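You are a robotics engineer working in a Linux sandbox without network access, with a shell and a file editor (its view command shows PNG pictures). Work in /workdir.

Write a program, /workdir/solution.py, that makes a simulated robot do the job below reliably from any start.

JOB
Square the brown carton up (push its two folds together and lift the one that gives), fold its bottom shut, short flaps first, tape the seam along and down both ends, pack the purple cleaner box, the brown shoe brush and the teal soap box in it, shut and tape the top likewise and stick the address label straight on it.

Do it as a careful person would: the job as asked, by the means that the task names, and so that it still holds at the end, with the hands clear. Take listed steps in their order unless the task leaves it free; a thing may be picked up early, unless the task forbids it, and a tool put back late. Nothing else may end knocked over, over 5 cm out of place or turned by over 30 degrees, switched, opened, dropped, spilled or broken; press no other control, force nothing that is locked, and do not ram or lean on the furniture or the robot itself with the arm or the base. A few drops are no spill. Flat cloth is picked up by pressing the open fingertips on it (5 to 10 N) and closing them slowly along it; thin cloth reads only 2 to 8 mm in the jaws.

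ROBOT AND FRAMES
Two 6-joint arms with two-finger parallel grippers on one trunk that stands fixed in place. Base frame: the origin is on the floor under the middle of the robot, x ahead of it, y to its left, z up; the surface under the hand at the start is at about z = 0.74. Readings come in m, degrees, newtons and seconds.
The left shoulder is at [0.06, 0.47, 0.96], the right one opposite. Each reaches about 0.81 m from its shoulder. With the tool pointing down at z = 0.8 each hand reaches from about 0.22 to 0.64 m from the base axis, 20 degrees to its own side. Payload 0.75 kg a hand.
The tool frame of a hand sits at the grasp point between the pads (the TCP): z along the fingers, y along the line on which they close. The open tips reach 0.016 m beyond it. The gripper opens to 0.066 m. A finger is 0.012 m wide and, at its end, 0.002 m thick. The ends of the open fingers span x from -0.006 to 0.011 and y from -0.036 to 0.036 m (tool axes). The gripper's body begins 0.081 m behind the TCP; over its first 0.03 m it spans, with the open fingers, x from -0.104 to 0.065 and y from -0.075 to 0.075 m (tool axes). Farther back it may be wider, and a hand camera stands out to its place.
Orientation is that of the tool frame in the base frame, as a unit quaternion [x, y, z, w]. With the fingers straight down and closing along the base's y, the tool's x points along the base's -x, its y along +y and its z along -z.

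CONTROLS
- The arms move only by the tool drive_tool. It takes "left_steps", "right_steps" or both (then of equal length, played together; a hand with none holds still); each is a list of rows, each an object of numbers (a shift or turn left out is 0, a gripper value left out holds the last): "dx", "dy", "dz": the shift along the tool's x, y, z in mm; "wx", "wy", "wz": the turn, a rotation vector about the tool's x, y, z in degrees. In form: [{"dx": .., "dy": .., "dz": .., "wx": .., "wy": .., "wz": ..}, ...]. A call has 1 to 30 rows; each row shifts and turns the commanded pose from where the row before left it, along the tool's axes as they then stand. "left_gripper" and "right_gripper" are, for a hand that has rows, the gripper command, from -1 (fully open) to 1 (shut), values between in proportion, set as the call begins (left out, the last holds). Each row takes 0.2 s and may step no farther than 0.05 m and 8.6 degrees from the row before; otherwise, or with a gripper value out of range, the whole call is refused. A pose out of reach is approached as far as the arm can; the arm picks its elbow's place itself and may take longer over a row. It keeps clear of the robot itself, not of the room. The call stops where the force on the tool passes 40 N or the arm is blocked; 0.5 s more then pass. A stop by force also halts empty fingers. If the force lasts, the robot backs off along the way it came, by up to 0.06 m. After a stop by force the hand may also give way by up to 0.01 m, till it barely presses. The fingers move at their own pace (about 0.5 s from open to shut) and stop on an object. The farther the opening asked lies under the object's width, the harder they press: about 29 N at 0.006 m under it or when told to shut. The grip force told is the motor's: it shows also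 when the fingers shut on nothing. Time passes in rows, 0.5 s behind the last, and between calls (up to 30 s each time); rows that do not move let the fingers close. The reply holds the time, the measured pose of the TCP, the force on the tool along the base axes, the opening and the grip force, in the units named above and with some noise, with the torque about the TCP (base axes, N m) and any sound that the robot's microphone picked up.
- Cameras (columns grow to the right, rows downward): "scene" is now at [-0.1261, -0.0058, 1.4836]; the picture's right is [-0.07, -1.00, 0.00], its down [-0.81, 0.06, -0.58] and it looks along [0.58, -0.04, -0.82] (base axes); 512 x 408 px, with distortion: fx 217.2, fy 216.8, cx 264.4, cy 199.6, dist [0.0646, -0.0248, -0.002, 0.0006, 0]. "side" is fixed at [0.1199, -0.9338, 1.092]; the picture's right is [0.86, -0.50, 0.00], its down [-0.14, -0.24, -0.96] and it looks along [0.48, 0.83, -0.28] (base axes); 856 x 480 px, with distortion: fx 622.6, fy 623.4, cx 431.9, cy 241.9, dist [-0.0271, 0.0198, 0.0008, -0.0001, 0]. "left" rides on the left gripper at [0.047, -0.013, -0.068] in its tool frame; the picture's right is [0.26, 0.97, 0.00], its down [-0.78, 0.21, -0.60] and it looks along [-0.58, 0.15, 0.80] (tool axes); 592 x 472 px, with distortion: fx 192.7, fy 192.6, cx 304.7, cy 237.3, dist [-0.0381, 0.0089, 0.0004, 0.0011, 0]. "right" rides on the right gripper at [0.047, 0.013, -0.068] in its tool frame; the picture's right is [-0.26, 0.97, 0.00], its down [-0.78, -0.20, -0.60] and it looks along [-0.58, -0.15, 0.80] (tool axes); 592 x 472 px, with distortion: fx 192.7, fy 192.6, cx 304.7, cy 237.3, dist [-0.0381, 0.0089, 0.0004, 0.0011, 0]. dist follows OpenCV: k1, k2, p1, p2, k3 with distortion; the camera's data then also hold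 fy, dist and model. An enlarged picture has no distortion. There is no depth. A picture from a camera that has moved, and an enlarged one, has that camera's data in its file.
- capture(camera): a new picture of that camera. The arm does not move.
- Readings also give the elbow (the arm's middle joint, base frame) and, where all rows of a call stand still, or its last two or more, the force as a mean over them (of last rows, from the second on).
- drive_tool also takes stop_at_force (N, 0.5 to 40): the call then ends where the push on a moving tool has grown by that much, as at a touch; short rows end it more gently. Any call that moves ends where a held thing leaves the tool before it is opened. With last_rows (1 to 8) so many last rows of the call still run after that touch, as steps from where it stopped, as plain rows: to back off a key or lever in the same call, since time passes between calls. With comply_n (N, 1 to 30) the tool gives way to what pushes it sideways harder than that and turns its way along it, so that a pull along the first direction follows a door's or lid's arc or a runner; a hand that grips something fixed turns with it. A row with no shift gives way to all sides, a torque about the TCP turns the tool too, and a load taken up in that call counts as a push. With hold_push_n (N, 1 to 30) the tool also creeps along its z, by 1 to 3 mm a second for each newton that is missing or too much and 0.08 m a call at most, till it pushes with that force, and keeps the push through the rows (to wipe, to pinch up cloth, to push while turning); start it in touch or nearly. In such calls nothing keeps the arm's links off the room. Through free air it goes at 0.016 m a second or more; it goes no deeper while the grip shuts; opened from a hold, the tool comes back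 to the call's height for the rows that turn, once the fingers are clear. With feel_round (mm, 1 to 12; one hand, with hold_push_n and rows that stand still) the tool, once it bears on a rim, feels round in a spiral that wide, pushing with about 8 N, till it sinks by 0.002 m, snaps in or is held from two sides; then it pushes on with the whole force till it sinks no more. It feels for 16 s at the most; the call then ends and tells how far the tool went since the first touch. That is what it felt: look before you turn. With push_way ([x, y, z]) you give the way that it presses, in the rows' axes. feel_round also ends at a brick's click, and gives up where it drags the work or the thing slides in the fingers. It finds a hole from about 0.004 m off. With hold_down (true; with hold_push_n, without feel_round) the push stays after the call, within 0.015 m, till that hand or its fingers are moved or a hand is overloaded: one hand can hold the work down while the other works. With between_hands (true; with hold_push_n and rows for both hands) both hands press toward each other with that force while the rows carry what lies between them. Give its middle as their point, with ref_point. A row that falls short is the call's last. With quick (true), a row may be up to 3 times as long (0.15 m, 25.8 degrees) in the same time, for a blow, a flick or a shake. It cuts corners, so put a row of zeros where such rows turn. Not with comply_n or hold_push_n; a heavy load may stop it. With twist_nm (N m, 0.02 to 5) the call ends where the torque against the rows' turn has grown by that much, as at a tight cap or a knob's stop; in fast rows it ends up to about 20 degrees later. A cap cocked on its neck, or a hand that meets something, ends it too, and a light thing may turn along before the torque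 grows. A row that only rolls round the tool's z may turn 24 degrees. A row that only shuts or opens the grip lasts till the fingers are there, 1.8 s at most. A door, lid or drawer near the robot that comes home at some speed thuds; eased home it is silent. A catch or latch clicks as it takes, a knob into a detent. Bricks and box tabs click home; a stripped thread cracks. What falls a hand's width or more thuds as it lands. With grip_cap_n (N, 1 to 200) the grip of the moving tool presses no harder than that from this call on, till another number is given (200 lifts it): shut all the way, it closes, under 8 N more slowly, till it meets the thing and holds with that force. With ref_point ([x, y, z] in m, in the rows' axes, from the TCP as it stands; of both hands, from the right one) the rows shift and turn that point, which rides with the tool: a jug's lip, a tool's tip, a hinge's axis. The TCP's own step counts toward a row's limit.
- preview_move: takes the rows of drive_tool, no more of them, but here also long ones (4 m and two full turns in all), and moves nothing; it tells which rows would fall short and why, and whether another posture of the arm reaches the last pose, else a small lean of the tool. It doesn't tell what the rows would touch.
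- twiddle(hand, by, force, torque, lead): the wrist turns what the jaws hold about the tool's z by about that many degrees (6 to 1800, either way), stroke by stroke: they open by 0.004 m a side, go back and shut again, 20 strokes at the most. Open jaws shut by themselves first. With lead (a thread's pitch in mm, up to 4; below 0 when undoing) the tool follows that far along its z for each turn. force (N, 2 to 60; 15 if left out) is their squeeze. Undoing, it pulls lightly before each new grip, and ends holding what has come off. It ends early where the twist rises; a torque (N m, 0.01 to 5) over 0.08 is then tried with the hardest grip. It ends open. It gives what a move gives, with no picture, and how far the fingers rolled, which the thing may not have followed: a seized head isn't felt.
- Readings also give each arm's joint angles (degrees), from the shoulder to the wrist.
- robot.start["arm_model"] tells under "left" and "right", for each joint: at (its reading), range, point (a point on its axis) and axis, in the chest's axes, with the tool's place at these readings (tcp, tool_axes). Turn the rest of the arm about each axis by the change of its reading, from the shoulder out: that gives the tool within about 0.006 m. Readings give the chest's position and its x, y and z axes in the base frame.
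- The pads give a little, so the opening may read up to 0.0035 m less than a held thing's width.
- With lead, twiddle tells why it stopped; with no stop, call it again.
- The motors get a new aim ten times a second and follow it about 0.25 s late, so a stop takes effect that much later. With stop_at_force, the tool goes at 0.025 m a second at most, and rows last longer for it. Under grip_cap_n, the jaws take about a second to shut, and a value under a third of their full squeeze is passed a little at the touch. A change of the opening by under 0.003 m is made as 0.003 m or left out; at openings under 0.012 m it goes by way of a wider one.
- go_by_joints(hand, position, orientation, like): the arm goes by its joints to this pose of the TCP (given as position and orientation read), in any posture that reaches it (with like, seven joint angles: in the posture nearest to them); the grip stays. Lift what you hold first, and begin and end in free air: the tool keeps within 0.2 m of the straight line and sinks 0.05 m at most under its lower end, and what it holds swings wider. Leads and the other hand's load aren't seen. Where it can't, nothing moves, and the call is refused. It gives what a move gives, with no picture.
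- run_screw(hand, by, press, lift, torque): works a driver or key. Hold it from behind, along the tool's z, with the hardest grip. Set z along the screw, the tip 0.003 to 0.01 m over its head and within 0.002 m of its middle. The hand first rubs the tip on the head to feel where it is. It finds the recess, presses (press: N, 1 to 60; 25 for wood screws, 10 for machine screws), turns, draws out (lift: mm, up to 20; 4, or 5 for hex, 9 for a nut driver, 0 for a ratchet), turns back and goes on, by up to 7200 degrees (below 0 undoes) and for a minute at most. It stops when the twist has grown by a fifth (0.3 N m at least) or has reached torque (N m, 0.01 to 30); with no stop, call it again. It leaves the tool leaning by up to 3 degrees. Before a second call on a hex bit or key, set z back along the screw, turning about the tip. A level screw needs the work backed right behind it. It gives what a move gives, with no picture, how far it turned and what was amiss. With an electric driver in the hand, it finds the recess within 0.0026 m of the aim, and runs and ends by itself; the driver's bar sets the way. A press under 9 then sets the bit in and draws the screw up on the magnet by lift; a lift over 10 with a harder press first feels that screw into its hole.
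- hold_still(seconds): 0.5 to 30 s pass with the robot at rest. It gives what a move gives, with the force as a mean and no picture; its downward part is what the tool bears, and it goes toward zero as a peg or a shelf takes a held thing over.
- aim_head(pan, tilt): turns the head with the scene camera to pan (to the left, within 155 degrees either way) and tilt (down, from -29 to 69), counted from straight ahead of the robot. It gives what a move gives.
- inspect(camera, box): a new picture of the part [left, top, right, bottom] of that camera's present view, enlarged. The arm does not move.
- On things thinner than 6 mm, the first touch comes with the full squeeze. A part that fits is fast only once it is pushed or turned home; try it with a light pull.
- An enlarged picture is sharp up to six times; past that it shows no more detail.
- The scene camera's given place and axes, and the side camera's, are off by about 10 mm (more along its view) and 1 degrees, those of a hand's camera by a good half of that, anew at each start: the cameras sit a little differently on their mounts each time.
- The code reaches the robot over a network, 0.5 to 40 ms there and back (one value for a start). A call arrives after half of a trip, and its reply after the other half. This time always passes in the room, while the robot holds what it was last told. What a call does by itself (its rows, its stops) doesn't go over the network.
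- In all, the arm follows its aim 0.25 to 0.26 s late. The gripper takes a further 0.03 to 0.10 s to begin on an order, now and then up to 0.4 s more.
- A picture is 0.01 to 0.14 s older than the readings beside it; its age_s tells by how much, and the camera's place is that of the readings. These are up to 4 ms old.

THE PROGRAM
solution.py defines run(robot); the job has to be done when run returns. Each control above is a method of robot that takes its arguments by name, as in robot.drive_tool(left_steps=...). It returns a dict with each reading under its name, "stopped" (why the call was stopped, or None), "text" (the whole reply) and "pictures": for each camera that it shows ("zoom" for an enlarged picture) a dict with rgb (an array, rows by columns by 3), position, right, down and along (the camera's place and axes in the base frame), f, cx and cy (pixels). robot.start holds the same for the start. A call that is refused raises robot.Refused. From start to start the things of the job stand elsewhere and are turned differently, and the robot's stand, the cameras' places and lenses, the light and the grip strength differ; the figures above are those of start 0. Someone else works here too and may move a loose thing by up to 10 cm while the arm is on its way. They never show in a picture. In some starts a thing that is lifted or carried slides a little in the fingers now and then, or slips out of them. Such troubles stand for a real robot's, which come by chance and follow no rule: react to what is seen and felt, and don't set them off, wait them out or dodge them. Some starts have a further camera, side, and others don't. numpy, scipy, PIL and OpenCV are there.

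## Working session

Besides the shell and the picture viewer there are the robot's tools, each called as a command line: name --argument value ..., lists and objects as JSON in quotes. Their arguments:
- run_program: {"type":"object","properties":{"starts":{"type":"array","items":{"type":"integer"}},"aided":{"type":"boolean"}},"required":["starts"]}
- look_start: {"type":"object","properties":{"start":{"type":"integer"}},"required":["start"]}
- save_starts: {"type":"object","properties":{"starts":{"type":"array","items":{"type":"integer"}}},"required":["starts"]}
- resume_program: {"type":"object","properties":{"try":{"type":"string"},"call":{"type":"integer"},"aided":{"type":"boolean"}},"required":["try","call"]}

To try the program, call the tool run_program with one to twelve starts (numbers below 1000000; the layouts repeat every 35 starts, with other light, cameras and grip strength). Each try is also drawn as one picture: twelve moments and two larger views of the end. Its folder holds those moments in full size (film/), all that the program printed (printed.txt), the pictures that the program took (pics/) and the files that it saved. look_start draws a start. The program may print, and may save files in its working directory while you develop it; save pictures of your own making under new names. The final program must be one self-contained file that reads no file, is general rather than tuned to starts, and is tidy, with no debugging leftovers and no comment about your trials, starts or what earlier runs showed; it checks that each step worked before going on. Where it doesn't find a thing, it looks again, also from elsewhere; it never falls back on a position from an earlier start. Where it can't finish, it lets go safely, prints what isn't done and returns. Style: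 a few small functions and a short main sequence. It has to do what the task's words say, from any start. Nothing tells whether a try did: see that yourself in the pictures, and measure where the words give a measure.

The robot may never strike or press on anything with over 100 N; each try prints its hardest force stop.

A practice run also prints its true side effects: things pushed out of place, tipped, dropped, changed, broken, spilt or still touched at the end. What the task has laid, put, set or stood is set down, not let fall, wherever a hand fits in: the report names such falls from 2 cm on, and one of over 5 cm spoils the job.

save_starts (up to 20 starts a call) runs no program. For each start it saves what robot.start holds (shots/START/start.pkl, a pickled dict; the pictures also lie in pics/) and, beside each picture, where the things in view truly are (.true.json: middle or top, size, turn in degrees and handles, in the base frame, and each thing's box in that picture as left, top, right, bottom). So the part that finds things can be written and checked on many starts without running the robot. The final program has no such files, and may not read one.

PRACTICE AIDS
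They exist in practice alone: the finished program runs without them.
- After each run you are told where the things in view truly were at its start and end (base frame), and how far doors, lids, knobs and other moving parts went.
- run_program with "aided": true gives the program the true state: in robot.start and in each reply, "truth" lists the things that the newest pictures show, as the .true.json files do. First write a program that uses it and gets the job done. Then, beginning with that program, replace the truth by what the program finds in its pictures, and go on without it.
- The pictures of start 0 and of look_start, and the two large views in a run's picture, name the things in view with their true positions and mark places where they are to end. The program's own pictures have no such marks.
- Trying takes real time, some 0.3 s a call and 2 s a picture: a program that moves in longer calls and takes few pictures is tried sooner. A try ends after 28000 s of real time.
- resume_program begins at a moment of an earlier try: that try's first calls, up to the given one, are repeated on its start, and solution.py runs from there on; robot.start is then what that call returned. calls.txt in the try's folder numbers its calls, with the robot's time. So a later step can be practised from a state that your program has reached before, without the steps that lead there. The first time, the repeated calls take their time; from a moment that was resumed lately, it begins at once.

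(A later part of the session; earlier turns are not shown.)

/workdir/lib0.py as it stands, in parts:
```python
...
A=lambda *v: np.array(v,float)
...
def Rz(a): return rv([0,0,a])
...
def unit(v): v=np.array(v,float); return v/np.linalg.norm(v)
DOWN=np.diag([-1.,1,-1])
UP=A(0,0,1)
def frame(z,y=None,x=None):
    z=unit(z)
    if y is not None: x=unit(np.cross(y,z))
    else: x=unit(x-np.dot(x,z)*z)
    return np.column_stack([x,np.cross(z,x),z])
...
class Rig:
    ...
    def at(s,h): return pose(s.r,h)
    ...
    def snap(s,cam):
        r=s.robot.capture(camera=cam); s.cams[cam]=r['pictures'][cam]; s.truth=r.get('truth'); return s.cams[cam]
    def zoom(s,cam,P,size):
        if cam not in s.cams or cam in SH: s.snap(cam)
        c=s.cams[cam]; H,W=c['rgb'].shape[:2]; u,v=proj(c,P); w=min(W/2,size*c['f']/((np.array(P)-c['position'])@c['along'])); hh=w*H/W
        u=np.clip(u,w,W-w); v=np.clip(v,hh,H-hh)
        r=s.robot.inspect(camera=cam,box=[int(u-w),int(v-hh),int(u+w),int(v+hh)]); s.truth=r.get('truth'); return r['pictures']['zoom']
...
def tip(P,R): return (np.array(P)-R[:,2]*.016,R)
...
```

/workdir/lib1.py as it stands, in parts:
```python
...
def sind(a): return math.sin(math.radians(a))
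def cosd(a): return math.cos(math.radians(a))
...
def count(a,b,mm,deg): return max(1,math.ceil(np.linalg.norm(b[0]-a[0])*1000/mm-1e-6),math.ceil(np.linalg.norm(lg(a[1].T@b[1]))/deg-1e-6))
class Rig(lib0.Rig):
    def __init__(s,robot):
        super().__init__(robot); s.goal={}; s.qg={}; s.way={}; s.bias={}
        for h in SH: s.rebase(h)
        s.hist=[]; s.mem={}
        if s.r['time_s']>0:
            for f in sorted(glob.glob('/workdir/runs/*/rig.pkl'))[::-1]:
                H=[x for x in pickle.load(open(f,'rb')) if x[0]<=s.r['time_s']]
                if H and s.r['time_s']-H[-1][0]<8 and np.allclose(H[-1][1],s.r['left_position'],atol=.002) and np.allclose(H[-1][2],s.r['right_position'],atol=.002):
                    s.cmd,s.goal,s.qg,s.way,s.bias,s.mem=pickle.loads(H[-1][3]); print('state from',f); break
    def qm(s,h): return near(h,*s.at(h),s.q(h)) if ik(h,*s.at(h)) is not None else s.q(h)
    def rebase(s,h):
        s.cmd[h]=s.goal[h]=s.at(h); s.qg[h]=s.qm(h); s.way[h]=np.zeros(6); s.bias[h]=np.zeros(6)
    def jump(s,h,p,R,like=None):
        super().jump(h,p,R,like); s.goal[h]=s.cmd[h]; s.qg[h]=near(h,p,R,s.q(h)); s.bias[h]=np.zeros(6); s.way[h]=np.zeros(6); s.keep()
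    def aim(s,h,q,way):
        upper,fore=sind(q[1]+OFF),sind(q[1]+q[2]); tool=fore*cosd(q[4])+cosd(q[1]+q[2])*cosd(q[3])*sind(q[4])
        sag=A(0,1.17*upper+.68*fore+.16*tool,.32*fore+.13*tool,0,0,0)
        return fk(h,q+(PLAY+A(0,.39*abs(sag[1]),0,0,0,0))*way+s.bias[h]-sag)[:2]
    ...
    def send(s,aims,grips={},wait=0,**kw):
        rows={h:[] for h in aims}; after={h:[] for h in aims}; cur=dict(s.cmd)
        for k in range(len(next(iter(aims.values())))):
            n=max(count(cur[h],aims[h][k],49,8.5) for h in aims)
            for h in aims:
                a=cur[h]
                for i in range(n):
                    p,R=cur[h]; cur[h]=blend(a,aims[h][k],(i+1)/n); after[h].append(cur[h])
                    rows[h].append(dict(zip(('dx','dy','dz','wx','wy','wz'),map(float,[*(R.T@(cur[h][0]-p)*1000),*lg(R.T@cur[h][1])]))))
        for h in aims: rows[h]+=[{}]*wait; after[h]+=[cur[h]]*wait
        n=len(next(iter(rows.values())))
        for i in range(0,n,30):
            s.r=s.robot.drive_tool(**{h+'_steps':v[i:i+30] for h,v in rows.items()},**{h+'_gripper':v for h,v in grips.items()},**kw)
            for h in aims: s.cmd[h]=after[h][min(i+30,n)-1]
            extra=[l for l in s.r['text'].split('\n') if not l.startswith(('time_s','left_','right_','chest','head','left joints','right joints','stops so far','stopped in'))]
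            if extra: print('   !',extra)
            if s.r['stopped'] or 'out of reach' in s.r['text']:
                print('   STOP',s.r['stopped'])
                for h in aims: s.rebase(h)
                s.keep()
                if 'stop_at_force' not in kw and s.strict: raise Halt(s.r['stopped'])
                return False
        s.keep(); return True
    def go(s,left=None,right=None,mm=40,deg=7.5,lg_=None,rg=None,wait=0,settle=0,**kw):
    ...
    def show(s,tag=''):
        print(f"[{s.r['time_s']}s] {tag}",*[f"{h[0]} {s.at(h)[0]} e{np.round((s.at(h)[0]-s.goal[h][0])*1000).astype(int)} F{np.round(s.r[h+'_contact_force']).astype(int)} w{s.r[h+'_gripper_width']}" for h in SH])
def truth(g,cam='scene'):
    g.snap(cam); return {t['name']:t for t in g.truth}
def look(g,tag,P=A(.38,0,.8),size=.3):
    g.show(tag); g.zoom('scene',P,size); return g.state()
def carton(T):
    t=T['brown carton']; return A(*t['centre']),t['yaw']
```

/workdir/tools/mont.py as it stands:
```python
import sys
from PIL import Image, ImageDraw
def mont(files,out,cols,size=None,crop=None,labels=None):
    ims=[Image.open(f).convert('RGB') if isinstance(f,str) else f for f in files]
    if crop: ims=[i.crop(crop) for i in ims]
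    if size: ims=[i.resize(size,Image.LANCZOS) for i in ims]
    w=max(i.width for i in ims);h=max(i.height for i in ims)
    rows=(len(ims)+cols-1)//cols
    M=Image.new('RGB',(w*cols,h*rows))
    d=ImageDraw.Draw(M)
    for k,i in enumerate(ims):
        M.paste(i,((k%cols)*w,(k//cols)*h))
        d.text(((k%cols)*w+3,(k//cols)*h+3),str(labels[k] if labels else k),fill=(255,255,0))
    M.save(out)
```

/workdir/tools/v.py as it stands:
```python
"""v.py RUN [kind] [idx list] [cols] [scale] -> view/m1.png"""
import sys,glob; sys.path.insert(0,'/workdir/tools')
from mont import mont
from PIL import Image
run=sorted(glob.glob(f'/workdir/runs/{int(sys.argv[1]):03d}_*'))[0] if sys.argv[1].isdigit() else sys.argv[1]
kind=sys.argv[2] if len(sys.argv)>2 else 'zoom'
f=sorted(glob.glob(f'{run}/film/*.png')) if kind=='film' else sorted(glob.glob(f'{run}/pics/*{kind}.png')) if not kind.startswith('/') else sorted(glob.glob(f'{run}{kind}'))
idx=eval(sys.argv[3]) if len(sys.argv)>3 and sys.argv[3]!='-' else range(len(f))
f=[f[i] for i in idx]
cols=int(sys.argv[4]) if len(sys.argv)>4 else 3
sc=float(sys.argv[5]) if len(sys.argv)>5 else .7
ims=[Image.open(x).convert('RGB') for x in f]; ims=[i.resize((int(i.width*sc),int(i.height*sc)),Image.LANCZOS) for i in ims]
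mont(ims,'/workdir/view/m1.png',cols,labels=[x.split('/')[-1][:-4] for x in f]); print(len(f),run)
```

View /workdir/view/m1.png

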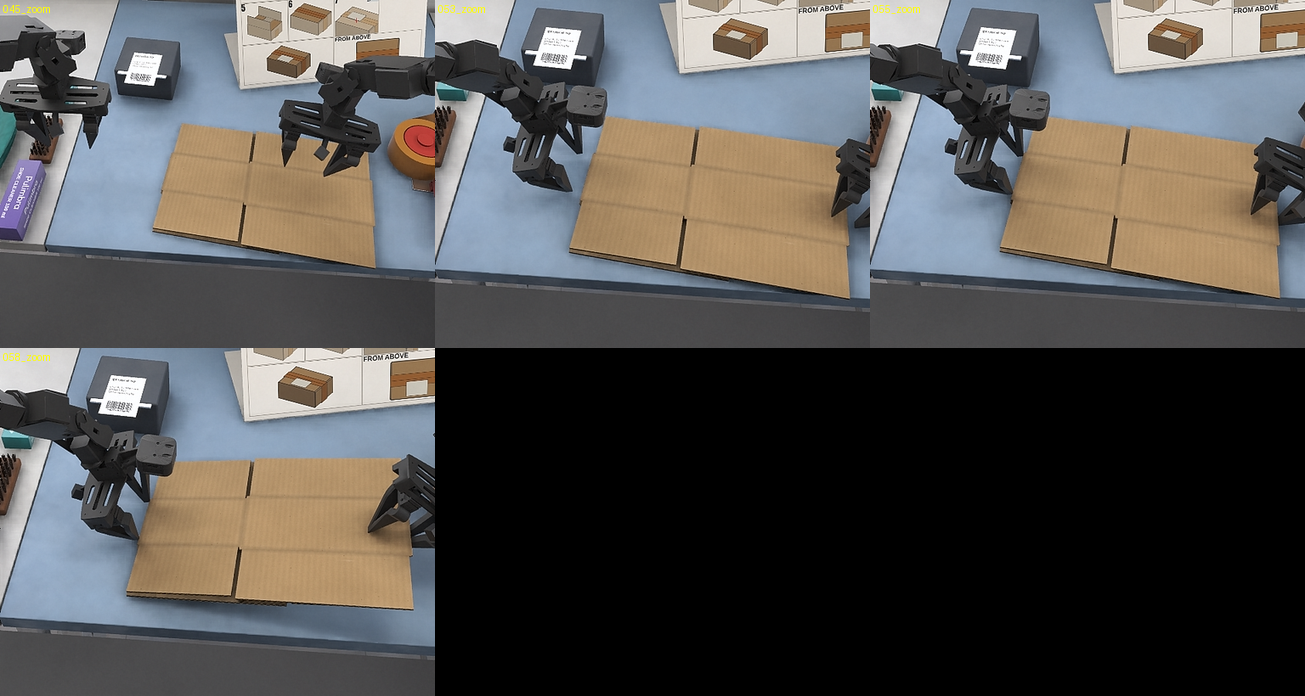

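```bash
cd /workdir && python3 - <<'E'
s=open('lib1.py').read()
s=s.replace("""            if s.r['stopped'] or 'out of reach' in s.r['text']:
""","""            if s.r['stopped'] and 'left the tool' in s.r['stopped'] and not s.holding:
                import re
                k=i+int(re.search(r'row (\\d+)',s.r['stopped']).group(1))-1; print('   (let go)',k)
                for h in aims: s.cmd[h]=s.at(h)
                return s.send({h:after[h][k:] for h in aims},grips,**kw)
            if s.r['stopped'] or 'out of reach' in s.r['text']:
""")
s=s.replace("class Rig(lib0.Rig):\n","class Rig(lib0.Rig):\n    holding=False\n")
open('lib1.py','w').write(s)
E
cat > exp2.py <<'E'
from lib1 import *
def square(g,c,yaw,top=125):
    u=Rz(yaw)@A(1,0,0); v=np.cross(UP,u); o=A(c[0],c[1],Z); t=20
    def L(t,a,h):
        R=frame(u*sind(t)-UP*cosd(t),y=v); return tip(o+u*a+UP*(h+.011*sind(t)),R)
    def Rr(a,h):
        R=frame(-u*sind(t)-UP*cosd(t),x=-v)
        return tip(o+u*a+UP*h+R[:,1]*.033,R)
    def C(th):
        d=np.interp(th,[0,20,80,100],[.002,.004,.022,.028]); pre=np.interp(th,[0,15,40,70],[.016,.016,.006,-.002])
        return Rr(.11+.15*cosd(th)-d*min(sind(t)/cosd(t),cosd(th)/max(sind(th),.01))-pre,.005+.15*sind(th)-d)
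    g.go(left=L(25,-.125,.04),right=Rr(.275,.04),lg_=-1,rg=-1)
    g.go(left=L(25,-.125,.003),right=Rr(.275,.003),mm=20,settle=1); g.show('down')
    g.go(left=L(25,-.104,.003),right=C(0),mm=8); look(g,'push')
    g.go(right=[C(t) for t in(5,10,15)],mm=10); look(g,'15')
    g.go(right=[C(t) for t in(22,30,40,50,60)],left=[L(25,-.106,.003),L(28,-.109,.003),L(32,-.112,.003),L(40,-.112,.005)],mm=15); look(g,'60')
    g.go(right=[C(t) for t in(70,80,90)],left=[L(48,-.112,.01),L(55,-.112,.02),L(62,-.112,.03)],mm=15); look(g,'90')
    g.go(right=[C(t) for t in(100,)],left=L(62,-.12,.03),mm=15); look(g,'100')
    g.go(left=L(62,-.2,.05))
    g.go(right=[C(t) for t in np.linspace(108,top,3)],mm=15); look(g,'top')
    p,R=g.goal['right']
    g.go(right=[(p+UP*.04+u*.06,R),(p+UP*.08+u*.17,R)],mm=15); look(g,'off')
    g.r=g.robot.hold_still(seconds=5); look(g,'later')
E
```

```text
(no output)
```

resume_program --try "015_start5" --call 35 --aided true

```text
start 5: the program ran to its end; ended at 66 s after 11 calls; force stops 1, the hardest at 40 N; side effects: pk carton right is still touched; pk carton left is still touched; picture: runs/021_start5/film.png
truly, at the start (base frame, m): brown carton middle [0.474, -0.001, 0.742], turned -88.0 degrees; purple cleaner box middle [0.288, 0.168, 0.761], turned -93.0 degrees; brown carton inside top [0.434, -0.002, 0.818], turned -88.0 degrees; brown shoe brush middle [0.436, 0.203, 0.756], turned -80.0 degrees; teal soap box middle [0.297, 0.042, 0.754], turned -168.0 degrees; address label middle [0.595, 0.175, 0.815], turned -94.0 degrees; brown carton front bottom flap middle [0.39, -0.003, 0.742], turned to 0.0 degrees (shut 90.0, open 0.0); brown carton back bottom flap middle [0.394, -0.153, 0.751], turned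 to 0.0 degrees (shut 90.0, open 0.0); brown carton left bottom flap middle [0.393, 0.032, 0.748], turned to 0.0 degrees (shut 90.0, open 0.0); brown carton left wall middle [0.473, 0.034, 0.748], turned to 2.0 degrees (shut 90.0, open 0.0); brown carton back wall middle [0.478, -0.151, 0.751], turned to 178.0 degrees (shut 90.0, open 0.0); label feeder middle [0.633, 0.172, 0.777], turned -94.0 degrees; brown carton left top flap middle [0.553, 0.036, 0.748], turned to 0.0 degrees (shut 90.0, open 0.0); brown carton front top flap middle [0.557, 0.001, 0.742], turned to 0.0 degrees (shut 90.0, open 0.0); brown carton back top flap middle [0.561, -0.149, 0.751], turned to 0.0 degrees (shut 90.0, open 0.0); folded teal t-shirt middle [0.428, 0.513, 0.771], turned -89.0 degrees
truly, at the end (base frame, m): brown carton middle [0.395, 0.027, 0.774], turned -95.0 degrees; purple cleaner box middle [0.309, 0.352, 0.761], turned 179.0 degrees; brown carton inside top [0.358, 0.052, 0.847], turned -95.0 degrees; brown shoe brush middle [0.449, 0.349, 0.756], turned 1.0 degrees; teal soap box middle [0.568, 0.348, 0.754], turned -179.0 degrees; address label middle [0.595, 0.175, 0.815], turned -94.0 degrees; brown carton right wall middle [0.38, -0.149, 0.83], turned to 2.0 degrees (shut 90.0, open 0.0); brown carton left wall middle [0.398, 0.062, 0.77], turned to 2.0 degrees (shut 90.0, open 0.0); brown carton back wall middle [0.383, -0.114, 0.826], turned to 178.0 degrees (shut 90.0, open 0.0); brown carton right bottom flap middle [0.3, -0.142, 0.83], turned to 0.2 degrees (shut 90.0, open 0.0); brown carton right top flap middle [0.459, -0.156, 0.831], turned to 0.3 degrees (shut 90.0, open 0.0); brown carton left top flap middle [0.478, 0.055, 0.77], turned to 0.0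 degrees (shut 90.0, open 0.0); brown carton left bottom flap middle [0.319, 0.069, 0.77], turned to -0.0 degrees (shut 90.0, open 0.0); brown carton back bottom flap middle [0.299, -0.106, 0.826], turned to 0.0 degrees (shut 90.0, open 0.0); brown carton back top flap middle [0.466, -0.121, 0.826], turned to 0.0 degrees (shut 90.0, open 0.0); brown carton front top flap middle [0.479, 0.019, 0.774], turned to 0.0 degrees (shut 90.0, open 0.0)
truly, parts that move: brown carton front bottom flap turns from 90 (shut) to 0 (open) degrees: 0 at the start, 0 to 0.2 on the way, 0.2 at the end; brown carton back bottom flap turns from 90 (shut) to 0 (open) degrees: 0 at the start, 0 to 0 on the way, 0 at the end; brown carton left bottom flap turns from 90 (shut) to 0 (open) degrees: 0 at the start, 0 to 0 on the way, -0 at the end; brown carton left wall turns from 90 (shut) to 0 (open) degrees: 2 at the start, 2 to 2 on the way, 2 at the end; brown carton back wall turns from 90 (shut) to 0 (open) degrees: 178 at the start, 178 to 178 on the way, 178 at the end; brown carton left top flap turns from 90 (shut) to 0 (open) degrees: 0 at the start, 0 to 0 on the way, 0 at the end; brown carton front top flap turns from 90 (shut) to 0 (open) degrees: 0 at the start, 0 to 0 on the way, 0 at the end; brown carton back top flap turns from 90 (shut) to 0 (open) degrees: 0 at the start, 0 to 0 on the way, 0 at the end
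[56.7s] jumped l [0.376 0.204 0.875] e[-4  4 -5] F[-9  7  1] w0.0633 r [ 0.377 -0.219  0.864] e[ -3   1 -16] F[10  9 -3] w0.0661
[59.9s] down l [0.394 0.129 0.759] e[-4  1 -3] F[ 3 -2  2] w0.0661 r [ 0.352 -0.249  0.77 ] e[1 1 1] F[10  4 -7] w0.0661
[61.4s] push l [0.398 0.117 0.761] e[ 2  9 -1] F[-14  23  12] w0.0661 r [ 0.355 -0.228  0.767] e[  0 -10  -2] F[-13 -25  12] w0.0661
     back b 0; back t 0; back wall 178; front b 0; front t 0; left b -0; left t 0; left wall 2
        brown carton {'centre': [0.384, 0.002, 0.742], 'yaw': -97.0, 'tilt': 0}
[63.4s] 15 l [0.398 0.118 0.761] e[ 3 10 -1] F[-11  22  14] w0.0661 r [ 0.357 -0.225  0.801] e[  0 -12  -6] F[ -2 -19  -9] w0.0661
     back b 0; back t 0; back wall 178; front b 0; front t 0; left b -0; left t 0; left wall 2
        brown carton {'centre': [0.386, 0.003, 0.752], 'yaw': -97.0, 'tilt': 5}
   STOP stopped in row 11 (right hand): the force on the tool passed its limit at 40 N (the readings are from after the stop); the commanded pose is now the measured one
HALT stopped in row 11 (right hand): the force on the tool passed its limit at 40 N (the readings are from after the stop); the commanded pose is now the measured one
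```

```bash
cd /workdir && python3 tools/v.py 21 zoom "range(1,9)" 4 0.65
```

```text
Traceback (most recent call last):
  File "/workdir/tools/v.py", line 9, in <module>
    f=[f[i] for i in idx]
       ~^^^
IndexError: list index out of range
```

View /workdir/view/m1.png

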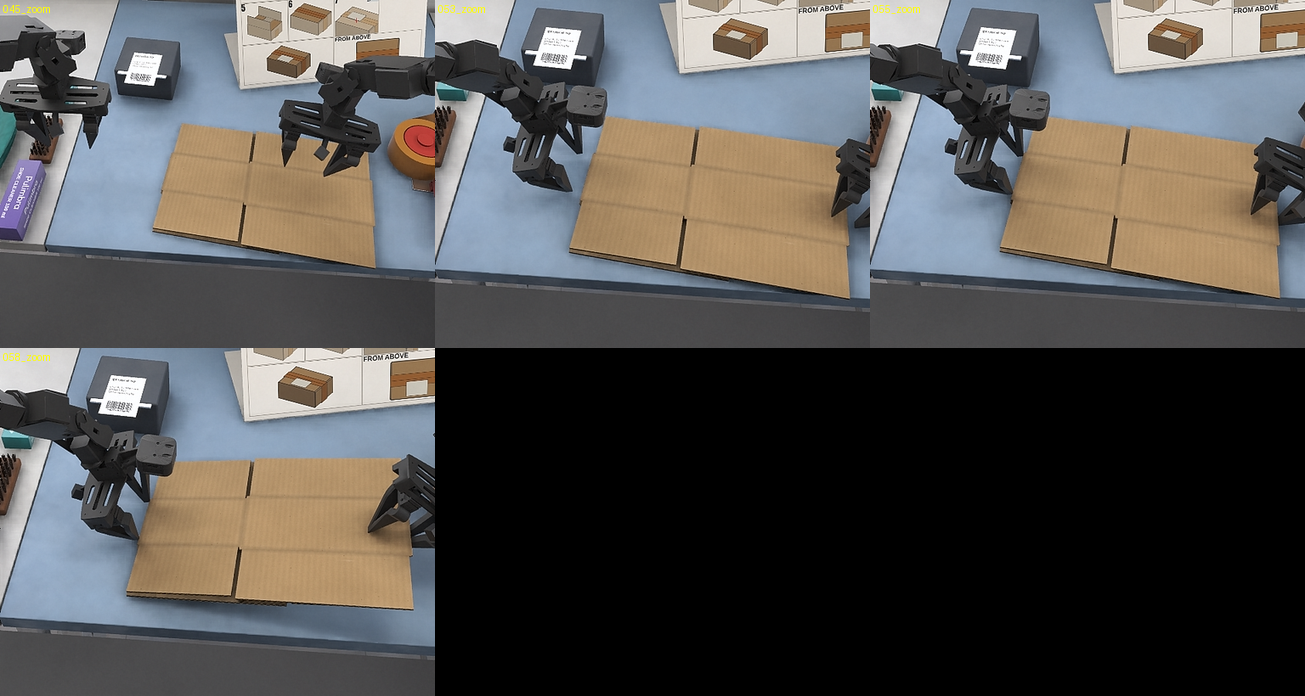

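```bash
cd /workdir
cat > solution.py <<'E'
import sys
sys.path.insert(0,'/workdir')
from exp2 import *
@guard
def run(robot):
    g=Rig(robot); T=truth(g); g.watch=[]; g.strict=False
    g.jump('left',A(.38,.2,.88),DOWN); g.jump('right',A(.38,-.22,.88),DOWN)
    def ang(tag):
        g.snap('scene'); T={t['name']:t for t in g.truth}; 
        th=[t['now'] for n,t in T.items() if n in('brown carton left wall','brown carton right wall')]
        g.show(f"{tag} th {th} tilt {T.get('brown carton',{}).get('tilt')}"); return T
    for tl,hl,tr,hr in((35,.001,20,.002),(35,.001,35,.008),(35,.003,35,.010),(0,.001,0,.003)):
        T=truth(g); t=T['brown carton back wall']; u=-np.cross(UP,A(*t['axis']))*-1; u=u*np.sign(-u[1]); u[2]=0; u=unit(u); v=np.cross(UP,u)
        o=A(*t['pivot'])-u*.26; o[2]=Z
        def W(s,t,a,h):
            R=frame(-s*u*sind(t)-UP*cosd(t),x=-v); return tip(o+u*a+UP*h+s*R[:,1]*.033,R)
        print('---',tl,hl,tr,hr)
        g.go(left=W(-1,tl,-.125,.03),right=W(1,tr,.275,.03),lg_=-1,rg=-1)
        g.go(left=W(-1,tl,-.125,-.005),right=W(1,tr,.275,-.005),mm=10)
        zl=g.at('left')[0][2]-W(-1,tl,0,0)[0][2]; zr=g.at('right')[0][2]-W(1,tr,0,0)[0][2]; print('table',zl,zr)
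        hl+=zl; hr+=zr
        g.go(left=W(-1,tl,-.12,hl),right=W(1,tr,.27,hr),mm=10); g.show('hover')
        g.go(left=W(-1,tl,-.104,hl),right=W(1,tr,.252,hr),mm=6); ang('push')
        g.go(right=W(1,tr,.250,hr+.012),mm=6); ang('lift12')
        g.go(right=W(1,tr,.246,hr+.03),mm=6); ang('lift30'); g.zoom('scene',o+u*.07,.3)
        g.go(right=W(1,tr,.255,hr),mm=10)
        g.go(left=W(-1,tl,-.125,hl+.004),right=W(1,tr,.275,hr+.004),mm=10); g.go(left=W(-1,tl,-.125,.03),right=W(1,tr,.275,.03)); ang('off')
E
```

```text
(no output)
```

resume_program --try "015_start5" --call 35 --aided true

```text
start 5: the program ran to its end; ended at 103 s after 63 calls; force stops 1, the hardest at 40 N; side effects: none; picture: runs/022_start5/film.png
truly, at the start (base frame, m): brown carton middle [0.474, -0.001, 0.742], turned -88.0 degrees; purple cleaner box middle [0.288, 0.168, 0.761], turned -93.0 degrees; brown carton inside top [0.434, -0.002, 0.818], turned -88.0 degrees; brown shoe brush middle [0.436, 0.203, 0.756], turned -80.0 degrees; teal soap box middle [0.297, 0.042, 0.754], turned -168.0 degrees; address label middle [0.595, 0.175, 0.815], turned -94.0 degrees; brown carton front bottom flap middle [0.39, -0.003, 0.742], turned to 0.0 degrees (shut 90.0, open 0.0); brown carton back bottom flap middle [0.394, -0.153, 0.751], turned to 0.0 degrees (shut 90.0, open 0.0); brown carton left bottom flap middle [0.393, 0.032, 0.748], turned to 0.0 degrees (shut 90.0, open 0.0); brown carton left wall middle [0.473, 0.034, 0.748], turned to 2.0 degrees (shut 90.0, open 0.0); brown carton back wall middle [0.478, -0.151, 0.751], turned to 178.0 degrees (shut 90.0, open 0.0); label feeder middle [0.633, 0.172, 0.777], turned -94.0 degrees; brown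 carton left top flap middle [0.553, 0.036, 0.748], turned to 0.0 degrees (shut 90.0, open 0.0); brown carton front top flap middle [0.557, 0.001, 0.742], turned to 0.0 degrees (shut 90.0, open 0.0); brown carton back top flap middle [0.561, -0.149, 0.751], turned to 0.0 degrees (shut 90.0, open 0.0); folded teal t-shirt middle [0.428, 0.513, 0.771], turned -89.0 degrees
truly, at the end (base frame, m): brown carton middle [0.393, 0.015, 0.742], turned -98.0 degrees; purple cleaner box middle [0.309, 0.352, 0.761], turned 179.0 degrees; brown carton inside top [0.353, 0.021, 0.818], turned -98.0 degrees; brown shoe brush middle [0.449, 0.349, 0.756], turned 1.0 degrees; teal soap box middle [0.568, 0.348, 0.754], turned -179.0 degrees; address label middle [0.595, 0.175, 0.815], turned -94.0 degrees; brown carton left wall middle [0.398, 0.05, 0.748], turned to 2.0 degrees (shut 90.0, open 0.0); brown carton left bottom flap middle [0.319, 0.061, 0.748], turned to -0.0 degrees (shut 90.0, open 0.0); brown carton back wall middle [0.371, -0.133, 0.751], turned to 178.0 degrees (shut 90.0, open 0.0); brown carton left top flap middle [0.477, 0.038, 0.748], turned to 0.0 degrees (shut 90.0, open 0.0); brown carton front bottom flap middle [0.31, 0.027, 0.742], turned to 0.2 degrees (shut 90.0, open 0.0); brown carton back top flap middle [0.454, -0.146, 0.751], turned to 0.0 degrees (shut 90.0, open 0.0); brown carton front top flap middle [0.476, 0.003, 0.742], turned to 0.0 degrees (shut 90.0, open 0.0); brown carton back bottom flap middle [0.288, -0.121, 0.751], turned to 0.0 degrees (shut 90.0, open 0.0); red tape gun middle [0.424, -0.369, 0.769], turned -7.0 degrees; label feeder middle [0.633, 0.172, 0.777], turned -94.0 degrees
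truly, parts that move: brown carton front bottom flap turns from 90 (shut) to 0 (open) degrees: 0 at the start, 0 to 0.2 on the way, 0.2 at the end; brown carton back bottom flap turns from 90 (shut) to 0 (open) degrees: 0 at the start, 0 to 0 on the way, 0 at the end; brown carton left bottom flap turns from 90 (shut) to 0 (open) degrees: 0 at the start, 0 to 0 on the way, -0 at the end; brown carton left wall turns from 90 (shut) to 0 (open) degrees: 2 at the start, 2 to 2 on the way, 2 at the end; brown carton back wall turns from 90 (shut) to 0 (open) degrees: 178 at the start, 178 to 178 on the way, 178 at the end; brown carton left top flap turns from 90 (shut) to 0 (open) degrees: 0 at the start, 0 to 0 on the way, 0 at the end; brown carton front top flap turns from 90 (shut) to 0 (open) degrees: 0 at the start, 0 to 0 on the way, 0 at the end; brown carton back top flap turns from 90 (shut) to 0 (open) degrees: 0 at the start, 0 to 0 on the way, 0 at the end
] tilt 0 l [0.397 0.08  0.783] e[ 4 -4  8] F[-6  6  4] w0.0661 r [ 0.359 -0.219  0.805] e[4 2 5] F[-1 -2 -9] w0.0661
[67.7s] off th [2.0] tilt 0 l [0.399 0.103 0.812] e[ 4 -2 10] F[10 -7 -7] w0.0661 r [ 0.356 -0.248  0.8  ] e[4 1 4] F[-2 -1 -8] w0.0661
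--- 35 0.001 35 0.008
table 0.0031655448917915496 0.0006655448917916029
[71.5s] hover l [0.401 0.108 0.788] e[ 4 -4 11] F[-3  2 -8] w0.0661 r [ 0.358 -0.238  0.787] e[4 3 7] F[-2 -1 -8] w0.0661
[72.8s] push th [2.0] tilt 0 l [0.398 0.093 0.783] e[ 4 -3  7] F[-9  8  4] w0.0661 r [ 0.36  -0.221  0.785] e[4 2 4] F[-8 -5  6] w0.0661
[74.2s] lift12 th [2.0] tilt 0 l [0.399 0.093 0.784] e[ 4 -3  7] F[-8  8  4] w0.0661 r [ 0.36  -0.218  0.799] e[3 3 6] F[ 0 -1 -8] w0.0661
[75.6s] lift30 th [2.0] tilt 0 l [0.399 0.092 0.783] e[ 4 -3  7] F[-7  6  4] w0.0661 r [ 0.359 -0.214  0.817] e[2 2 6] F[-2 -1 -8] w0.0661
[79.3s] off th [2.0] tilt 0 l [0.4   0.116 0.811] e[3 0 9] F[ 4 -3 -6] w0.0661 r [ 0.355 -0.247  0.806] e[ 2 -1  4] F[ 9  4 -9] w0.0661
--- 35 0.003 35 0.01
table 0.0042655448917915395 0.00036554489179152494
[82.9s] hover l [0.404 0.108 0.79 ] e[ 4 -5 11] F[-2  1 -8] w0.0661 r [ 0.358 -0.235  0.788] e[4 3 5] F[-2 -1 -9] w0.0661
[84.3s] push th [2.0] tilt 0 l [0.402 0.094 0.787] e[ 4 -3  8] F[-9  8  4] w0.0661 r [ 0.36  -0.219  0.787] e[3 2 5] F[-8 -5  5] w0.0661
[85.7s] lift12 th [2.0] tilt 0 l [0.403 0.094 0.787] e[ 4 -4  8] F[-8  7  4] w0.0661 r [ 0.36  -0.217  0.801] e[4 1 7] F[-1  0 -8] w0.0661
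[87.1s] lift30 th [2.0] tilt 0 l [0.403 0.093 0.788] e[ 5 -4  8] F[-7  7  3] w0.0661 r [ 0.359 -0.213  0.818] e[2 2 6] F[-2 -1 -9] w0.0661
[90.8s] off th [2.0] tilt 0 l [0.405 0.117 0.813] e[ 4 -1 11] F[ 6 -6 -6] w0.0661 r [ 0.355 -0.245  0.805] e[ 2 -2  3] F[ 6  4 -8] w0.0661
--- 0 0.001 0 0.003
table 0.013399999999999967 0.009800000000000031
[95.4s] hover l [0.402 0.094 0.783] e[ 5 -4 13] F[-2  3 -7] w0.0661 r [ 0.36  -0.221  0.776] e[5 2 7] F[-2 -2 -8] w0.0661
[96.7s] push th [2.0] tilt 0 l [0.399 0.079 0.78 ] e[ 4 -3 10] F[-11  14   2] w0.0661 r [ 0.361 -0.205  0.774] e[3 0 5] F[-10  -9   2] w0.0661
[98.1s] lift12 th [2.0] tilt 0 l [0.399 0.079 0.78 ] e[ 4 -3 10] F[-10  12   2] w0.0661 r [ 0.362 -0.201  0.788] e[5 2 7] F[ 3  2 -8] w0.0661
[99.5s] lift30 th [2.0] tilt 0 l [0.399 0.078 0.78 ] e[ 4 -4 10] F[-10  11   3] w0.0661 r [ 0.361 -0.198  0.805] e[3 1 6] F[-1 -1 -9] w0.0661
[103.2s] off th [2.0] tilt 0 l [0.403 0.1   0.799] e[ 5 -3 13] F[-2  2 -6] w0.0661 r [ 0.359 -0.228  0.791] e[4 1 5] F[-3  0 -8] w0.0661
```

```bash
cd /workdir && head -12 runs/022*/printed.txt | cut -c1-200; python3 tools/v.py 22 zoom "[1,2]" 2 1.2
```

```text
--- 35 0.001 20 0.002
   STOP stopped in row 4 (right hand): the force on the tool passed its limit at 40 N (the readings are from after the stop); the commanded pose is now the measured one
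table 0.0017655448917915928 0.0011782533376784032
[59.9s] hover l [0.397 0.097 0.777] e[ 3 -2  3] F[-7  6  1] w0.0661 r [ 0.357 -0.243  0.775] e[4 1 6] F[-1 -2 -7] w0.0661
[61.2s] push th [2.0] tilt 0 l [0.396 0.081 0.783] e[ 4 -3  8] F[-10   9   5] w0.0661 r [ 0.359 -0.225  0.774] e[4 1 4] F[-9 -7  4] w0.0661
[62.6s] lift12 th [2.0] tilt 0 l [0.396 0.08  0.783] e[ 4 -4  8] F[-7  7  6] w0.0661 r [ 0.359 -0.223  0.787] e[4 2 5] F[-1  0 -9] w0.0661
[64.0s] lift30 th [2.0] tilt 0 l [0.397 0.08  0.783] e[ 4 -4  8] F[-6  6  4] w0.0661 r [ 0.359 -0.219  0.805] e[4 2 5] F[-1 -2 -9] w0.0661
[67.7s] off th [2.0] tilt 0 l [0.399 0.103 0.812] e[ 4 -2 10] F[10 -7 -7] w0.0661 r [ 0.356 -0.248  0.8  ] e[4 1 4] F[-2 -1 -8] w0.0661
--- 35 0.001 35 0.008
table 0.0031655448917915496 0.0006655448917916029
[71.5s] hover l [0.401 0.108 0.788] e[ 4 -4 11] F[-3  2 -8] w0.0661 r [ 0.358 -0.238  0.787] e[4 3 7] F[-2 -1 -8] w0.0661
[72.8s] push th [2.0] tilt 0 l [0.398 0.093 0.783] e[ 4 -3  7] F[-9  8  4] w0.0661 r [ 0.36  -0.221  0.785] e[4 2 4] F[-8 -5  6] w0.0661
2 /workdir/runs/022_start5
```

View /workdir/view/m1.png

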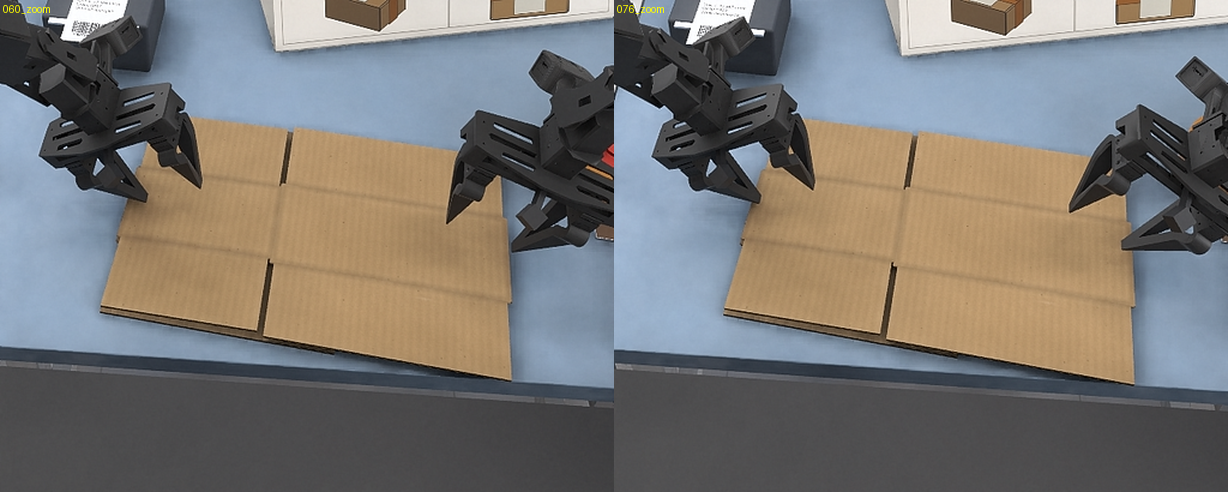

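```bash
cd /workdir && python3 - <<'E'
s=open('lib1.py').read()
s=s.replace("s.cmd[h]=s.goal[h]=s.at(h); s.qg[h]=s.qm(h); s.way[h]=np.zeros(6); s.bias[h]=np.zeros(6)","s.goal[h]=s.at(h); s.qg[h]=s.qm(h); s.way[h]=np.zeros(6); s.bias[h]=np.zeros(6); s.cmd[h]=s.aim(h,s.qg[h],s.way[h])")
s=s.replace("for h in aims: s.cmd[h]=s.at(h)\n                return s.send","for h in aims: s.cmd[h]=s.aim(h,s.qm(h),np.zeros(6))\n                return s.send")
open('lib1.py','w').write(s)
s=open('solution.py').read()
s=s.replace("g.go(left=W(-1,tl,-.125,-.005),right=W(1,tr,.275,-.005),mm=10)","g.go(left=W(-1,tl,-.125,.006),right=W(1,tr,.275,.006),mm=10); g.go(left=W(-1,tl,-.125,-.003),right=W(1,tr,.275,-.003),mm=3); g.show('touch')")
s=s.replace("; g.show('hover')","").replace("g.go(right=W(1,tr,.250,hr+.012),mm=6); ang('lift12')","g.go(right=W(1,tr,.250,hr+.012),mm=6)")
s=s.replace("; ang('off')","")
open('solution.py','w').write(s)
E
```

```text
(no output)
```

resume_program --try "015_start5" --call 35 --aided true

```text
start 5: the program ran to its end; ended at 106 s after 59 calls; force stops 1, the hardest at 41 N; side effects: none; picture: runs/023_start5/film.png
truly, at the start (base frame, m): brown carton middle [0.474, -0.001, 0.742], turned -88.0 degrees; purple cleaner box middle [0.288, 0.168, 0.761], turned -93.0 degrees; brown carton inside top [0.434, -0.002, 0.818], turned -88.0 degrees; brown shoe brush middle [0.436, 0.203, 0.756], turned -80.0 degrees; teal soap box middle [0.297, 0.042, 0.754], turned -168.0 degrees; address label middle [0.595, 0.175, 0.815], turned -94.0 degrees; brown carton front bottom flap middle [0.39, -0.003, 0.742], turned to 0.0 degrees (shut 90.0, open 0.0); brown carton back bottom flap middle [0.394, -0.153, 0.751],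 turned to 0.0 degrees (shut 90.0, open 0.0); brown carton left bottom flap middle [0.393, 0.032, 0.748], turned to 0.0 degrees (shut 90.0, open 0.0); brown carton left wall middle [0.473, 0.034, 0.748], turned to 2.0 degrees (shut 90.0, open 0.0); brown carton back wall middle [0.478, -0.151, 0.751], turned to 178.0 degrees (shut 90.0, open 0.0); label feeder middle [0.633, 0.172, 0.777], turned -94.0 degrees; brown carton left top flap middle [0.553, 0.036, 0.748], turned to 0.0 degrees (shut 90.0, open 0.0); brown carton front top flap middle [0.557, 0.001, 0.742], turned to 0.0 degrees (shut 90.0, open 0.0); brown carton back top flap middle [0.561, -0.149, 0.751], turned to 0.0 degrees (shut 90.0, open 0.0); folded teal t-shirt middle [0.428, 0.513, 0.771], turned -89.0 degrees
truly, at the end (base frame, m): brown carton middle [0.38, 0.004, 0.742], turned -97.0 degrees; purple cleaner box middle [0.309, 0.352, 0.761], turned 179.0 degrees; brown carton inside top [0.341, 0.009, 0.818], turned -97.0 degrees; brown shoe brush middle [0.449, 0.349, 0.756], turned 1.0 degrees; teal soap box middle [0.568, 0.348, 0.754], turned -179.0 degrees; address label middle [0.595, 0.175, 0.815], turned -94.0 degrees; brown carton left wall middle [0.385, 0.039, 0.748], turned to 2.0 degrees (shut 90.0, open 0.0); brown carton left bottom flap middle [0.305, 0.049, 0.748], turned to -0.0 degrees (shut 90.0, open 0.0); brown carton left top flap middle [0.464, 0.029, 0.748], turned to 0.0 degrees (shut 90.0, open 0.0); brown carton back wall middle [0.362, -0.144, 0.751], turned to 178.0 degrees (shut 90.0, open 0.0); brown carton front bottom flap middle [0.297, 0.015, 0.742], turned to 0.2 degrees (shut 90.0, open 0.0); brown carton front top flap middle [0.464, -0.006, 0.742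], turned to 0.2 degrees (shut 90.0, open 0.0); brown carton back bottom flap middle [0.278, -0.134, 0.751], turned to 0.0 degrees (shut 90.0, open 0.0); brown carton back top flap middle [0.445, -0.155, 0.751], turned to 0.0 degrees (shut 90.0, open 0.0); red tape gun middle [0.424, -0.369, 0.769], turned -7.0 degrees; label feeder middle [0.633, 0.172, 0.777], turned -94.0 degrees
truly, parts that move: brown carton front bottom flap turns from 90 (shut) to 0 (open) degrees: 0 at the start, 0 to 0.2 on the way, 0.2 at the end; brown carton back bottom flap turns from 90 (shut) to 0 (open) degrees: 0 at the start, 0 to 0 on the way, 0 at the end; brown carton left bottom flap turns from 90 (shut) to 0 (open) degrees: 0 at the start, 0 to 0 on the way, -0 at the end; brown carton left wall turns from 90 (shut) to 0 (open) degrees: 2 at the start, 2 to 12.3 on the way, 2 at the end; brown carton back wall turns from 90 (shut) to 0 (open) degrees: 178 at the start, 167.7 to 178 on the way, 178 at the end; brown carton left top flap turns from 90 (shut) to 0 (open) degrees: 0 at the start, 0 to 0 on the way, 0 at the end; brown carton front top flap turns from 90 (shut) to 0 (open) degrees: 0 at the start, 0 to 0.2 on the way, 0.2 at the end; brown carton back top flap turns from 90 (shut) to 0 (open) degrees: 0 at the start, 0 to 0 on the way, 0 at the end
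--- 35 0.001 20 0.002
[59.7s] touch l [0.397 0.105 0.774] e[2 0 5] F[-13  12  16] w0.0658 r [ 0.353 -0.252  0.767] e[ 0 -2  4] F[-3 -7 25] w0.0661
table 0.0018655448917915818 0.0008782533376784363
[62.1s] push th [2.0] tilt 0 l [0.398 0.09  0.774] e[ 5  6 -1] F[-10  16  10] w0.0661 r [ 0.354 -0.229  0.768] e[-1 -2 -1] F[ -9 -10   7] w0.0661
[64.8s] lift30 th [2.0] tilt 4 l [0.398 0.089 0.774] e[ 5  6 -1] F[-10  15  10] w0.0661 r [ 0.356 -0.227  0.797] e[ 0 -6 -2] F[ -2  -7 -10] w0.0661
--- 35 0.001 35 0.008
[72.3s] touch l [0.4   0.106 0.774] e[4 0 5] F[-10  10  16] w0.0658 r [ 0.354 -0.258  0.772] e[ 3 -2  3] F[-14 -12  25] w0.0661
table 0.0017655448917915928 -3.445510820843101e-05
[74.8s] push th [2.0] tilt 0 l [0.399 0.092 0.774] e[ 6  8 -1] F[-14  20  11] w0.0661 r [ 0.356 -0.239  0.777] e[ 2 -6 -3] F[-12 -16  10] w0.0661
[77.5s] lift30 th [2.0] tilt 4 l [0.399 0.092 0.774] e[ 7  7 -1] F[-12  19  12] w0.0661 r [ 0.356 -0.236  0.805] e[ 2 -9 -5] F[ -3 -14  -9] w0.0661
--- 35 0.003 35 0.01
[84.5s] touch l [0.398 0.109 0.774] e[3 0 5] F[-18  16  19] w0.0658 r [ 0.349 -0.252  0.772] e[2 0 3] F[ -9 -12  22] w0.0661
table 0.0018655448917915818 -0.00013445510820842
[86.9s] push th [2.0] tilt 0 l [0.397 0.095 0.774] e[ 5  6 -3] F[-10  18   9] w0.0661 r [ 0.351 -0.236  0.78 ] e[ 1 -7 -2] F[-12 -18  14] w0.0661
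[89.7s] lift30 th [12.3] tilt 0 l [0.398 0.094 0.774] e[ 6  6 -3] F[-10  17  10] w0.0661 r [ 0.352 -0.231  0.808] e[ 1 -8 -4] F[ -2 -12  -9] w0.0661
--- 0 0.001 0 0.003
   STOP stopped in row 3 (right hand): the force on the tool passed its limit at 41 N (the readings are from after the stop); the commanded pose is now the measured one
[97.6s] touch l [0.395 0.094 0.767] e[0 0 0] F[-5  5  4] w0.0655 r [ 0.346 -0.238  0.768] e[0 0 0] F[-2 -4  8] w0.0648
table 0.010700000000000043 0.01200000000000001
[99.4s] push th [2.0] tilt 0 l [0.392 0.076 0.765] e[ 1  2 -2] F[-11  15   6] w0.0655 r [ 0.35  -0.216  0.77 ] e[ 1 -2 -1] F[ -9 -13   8] w0.0651
[102.2s] lift30 th [2.0] tilt 0 l [0.391 0.074 0.765] e[ 0  0 -2] F[-7 11  5] w0.0658 r [ 0.35  -0.206  0.798] e[-1  1 -3] F[-1 -2 -9] w0.0626
```

```bash
cd /workdir
cat > exp2.py <<'E'
from lib1 import *
def square(g,c,yaw,top=125):
    u=Rz(yaw)@A(1,0,0); v=np.cross(UP,u); o=A(c[0],c[1],Z)
    def W(s,t,a,h,w):
        R=frame(-s*u*sind(t)-UP*cosd(t),x=-v); return tip(o+u*a+UP*h+s*R[:,1]*w,R)
    L=lambda t,a,h:W(-1,t,a,h+zl,0); Rr=lambda a,h:W(1,35,a,h+zr,.033); zl=zr=0
    g.go(left=L(40,-.125,.03),right=Rr(.275,.03),lg_=1,rg=-1)
    g.go(left=L(40,-.125,.006),right=Rr(.275,.006),mm=10); g.go(left=L(40,-.125,-.002),right=Rr(.275,-.002),mm=3); g.show('touch')
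    zl,zr=g.at('left')[0][2]-L(40,0,0)[0][2],g.at('right')[0][2]-Rr(0,0)[0][2]; print(zl,zr)
    def C(th):
        pre=np.interp(th,[0,15,40,70],[.010,.010,.006,.002]); r=.15-np.interp(th,[15,60],[0,.004])
        return Rr(.11+r*cosd(th)-pre,.004+r*sind(th))
    g.go(left=L(40,-.12,.002),right=Rr(.27,.0095),mm=10); g.show('hover')
    g.go(left=L(40,-.104,.002),right=C(2),mm=6); look(g,'push')
    g.go(right=[C(t) for t in(7,12,18)],mm=8); look(g,'18')
    g.go(right=[C(t) for t in(25,32,40,50,60)],left=[L(40,-.106,.002),L(40,-.109,.002),L(42,-.112,.003),L(45,-.114,.004)],mm=15); look(g,'60')
    g.go(right=[C(t) for t in(70,80,90)],left=[L(50,-.114,.01),L(56,-.114,.02),L(62,-.114,.03)],mm=15); look(g,'90')
    g.go(right=[C(t) for t in(100,)],left=L(62,-.12,.03),mm=15); look(g,'100')
    g.go(left=L(62,-.2,.05))
    g.go(right=[C(t) for t in np.linspace(108,top,3)],mm=15); look(g,'top')
    p,R=g.goal['right']
    g.go(right=[(p+UP*.04+u*.06,R),(p+UP*.08+u*.17,R)],mm=15); look(g,'off')
    g.r=g.robot.hold_still(seconds=5); look(g,'later')
E
cat > solution.py <<'E'
import sys
sys.path.insert(0,'/workdir')
from exp2 import *
@guard
def run(robot):
    g=Rig(robot); T=truth(g)
    g.jump('left',A(.38,.2,.88),DOWN); g.jump('right',A(.38,-.22,.88),DOWN)
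    square(g,*carton(T))
E
sed -i 's/^f=\[f\[i\] for i in idx\]/f=[f[i] for i in idx if -len(f)<=i<len(f)]/' tools/v.py
sed -i 's/^run=sorted(glob.glob(f.\/workdir\/runs\/{int(sys.argv\[1\]):03d}_\*.))\[0\] if/run=sorted(glob.glob("\/workdir\/runs\/*"))[-1] if sys.argv[1]=="last" else sorted(glob.glob(f"\/workdir\/runs\/{int(sys.argv[1]):03d}_*"))[0] if/' tools/v.py; grep -n "^run=" tools/v.py
```

```text
5:run=sorted(glob.glob("/workdir/runs/*"))[-1] if sys.argv[1]=="last" else sorted(glob.glob(f"/workdir/runs/{int(sys.argv[1]):03d}_*"))[0] if sys.argv[1].isdigit() else sys.argv[1]
```

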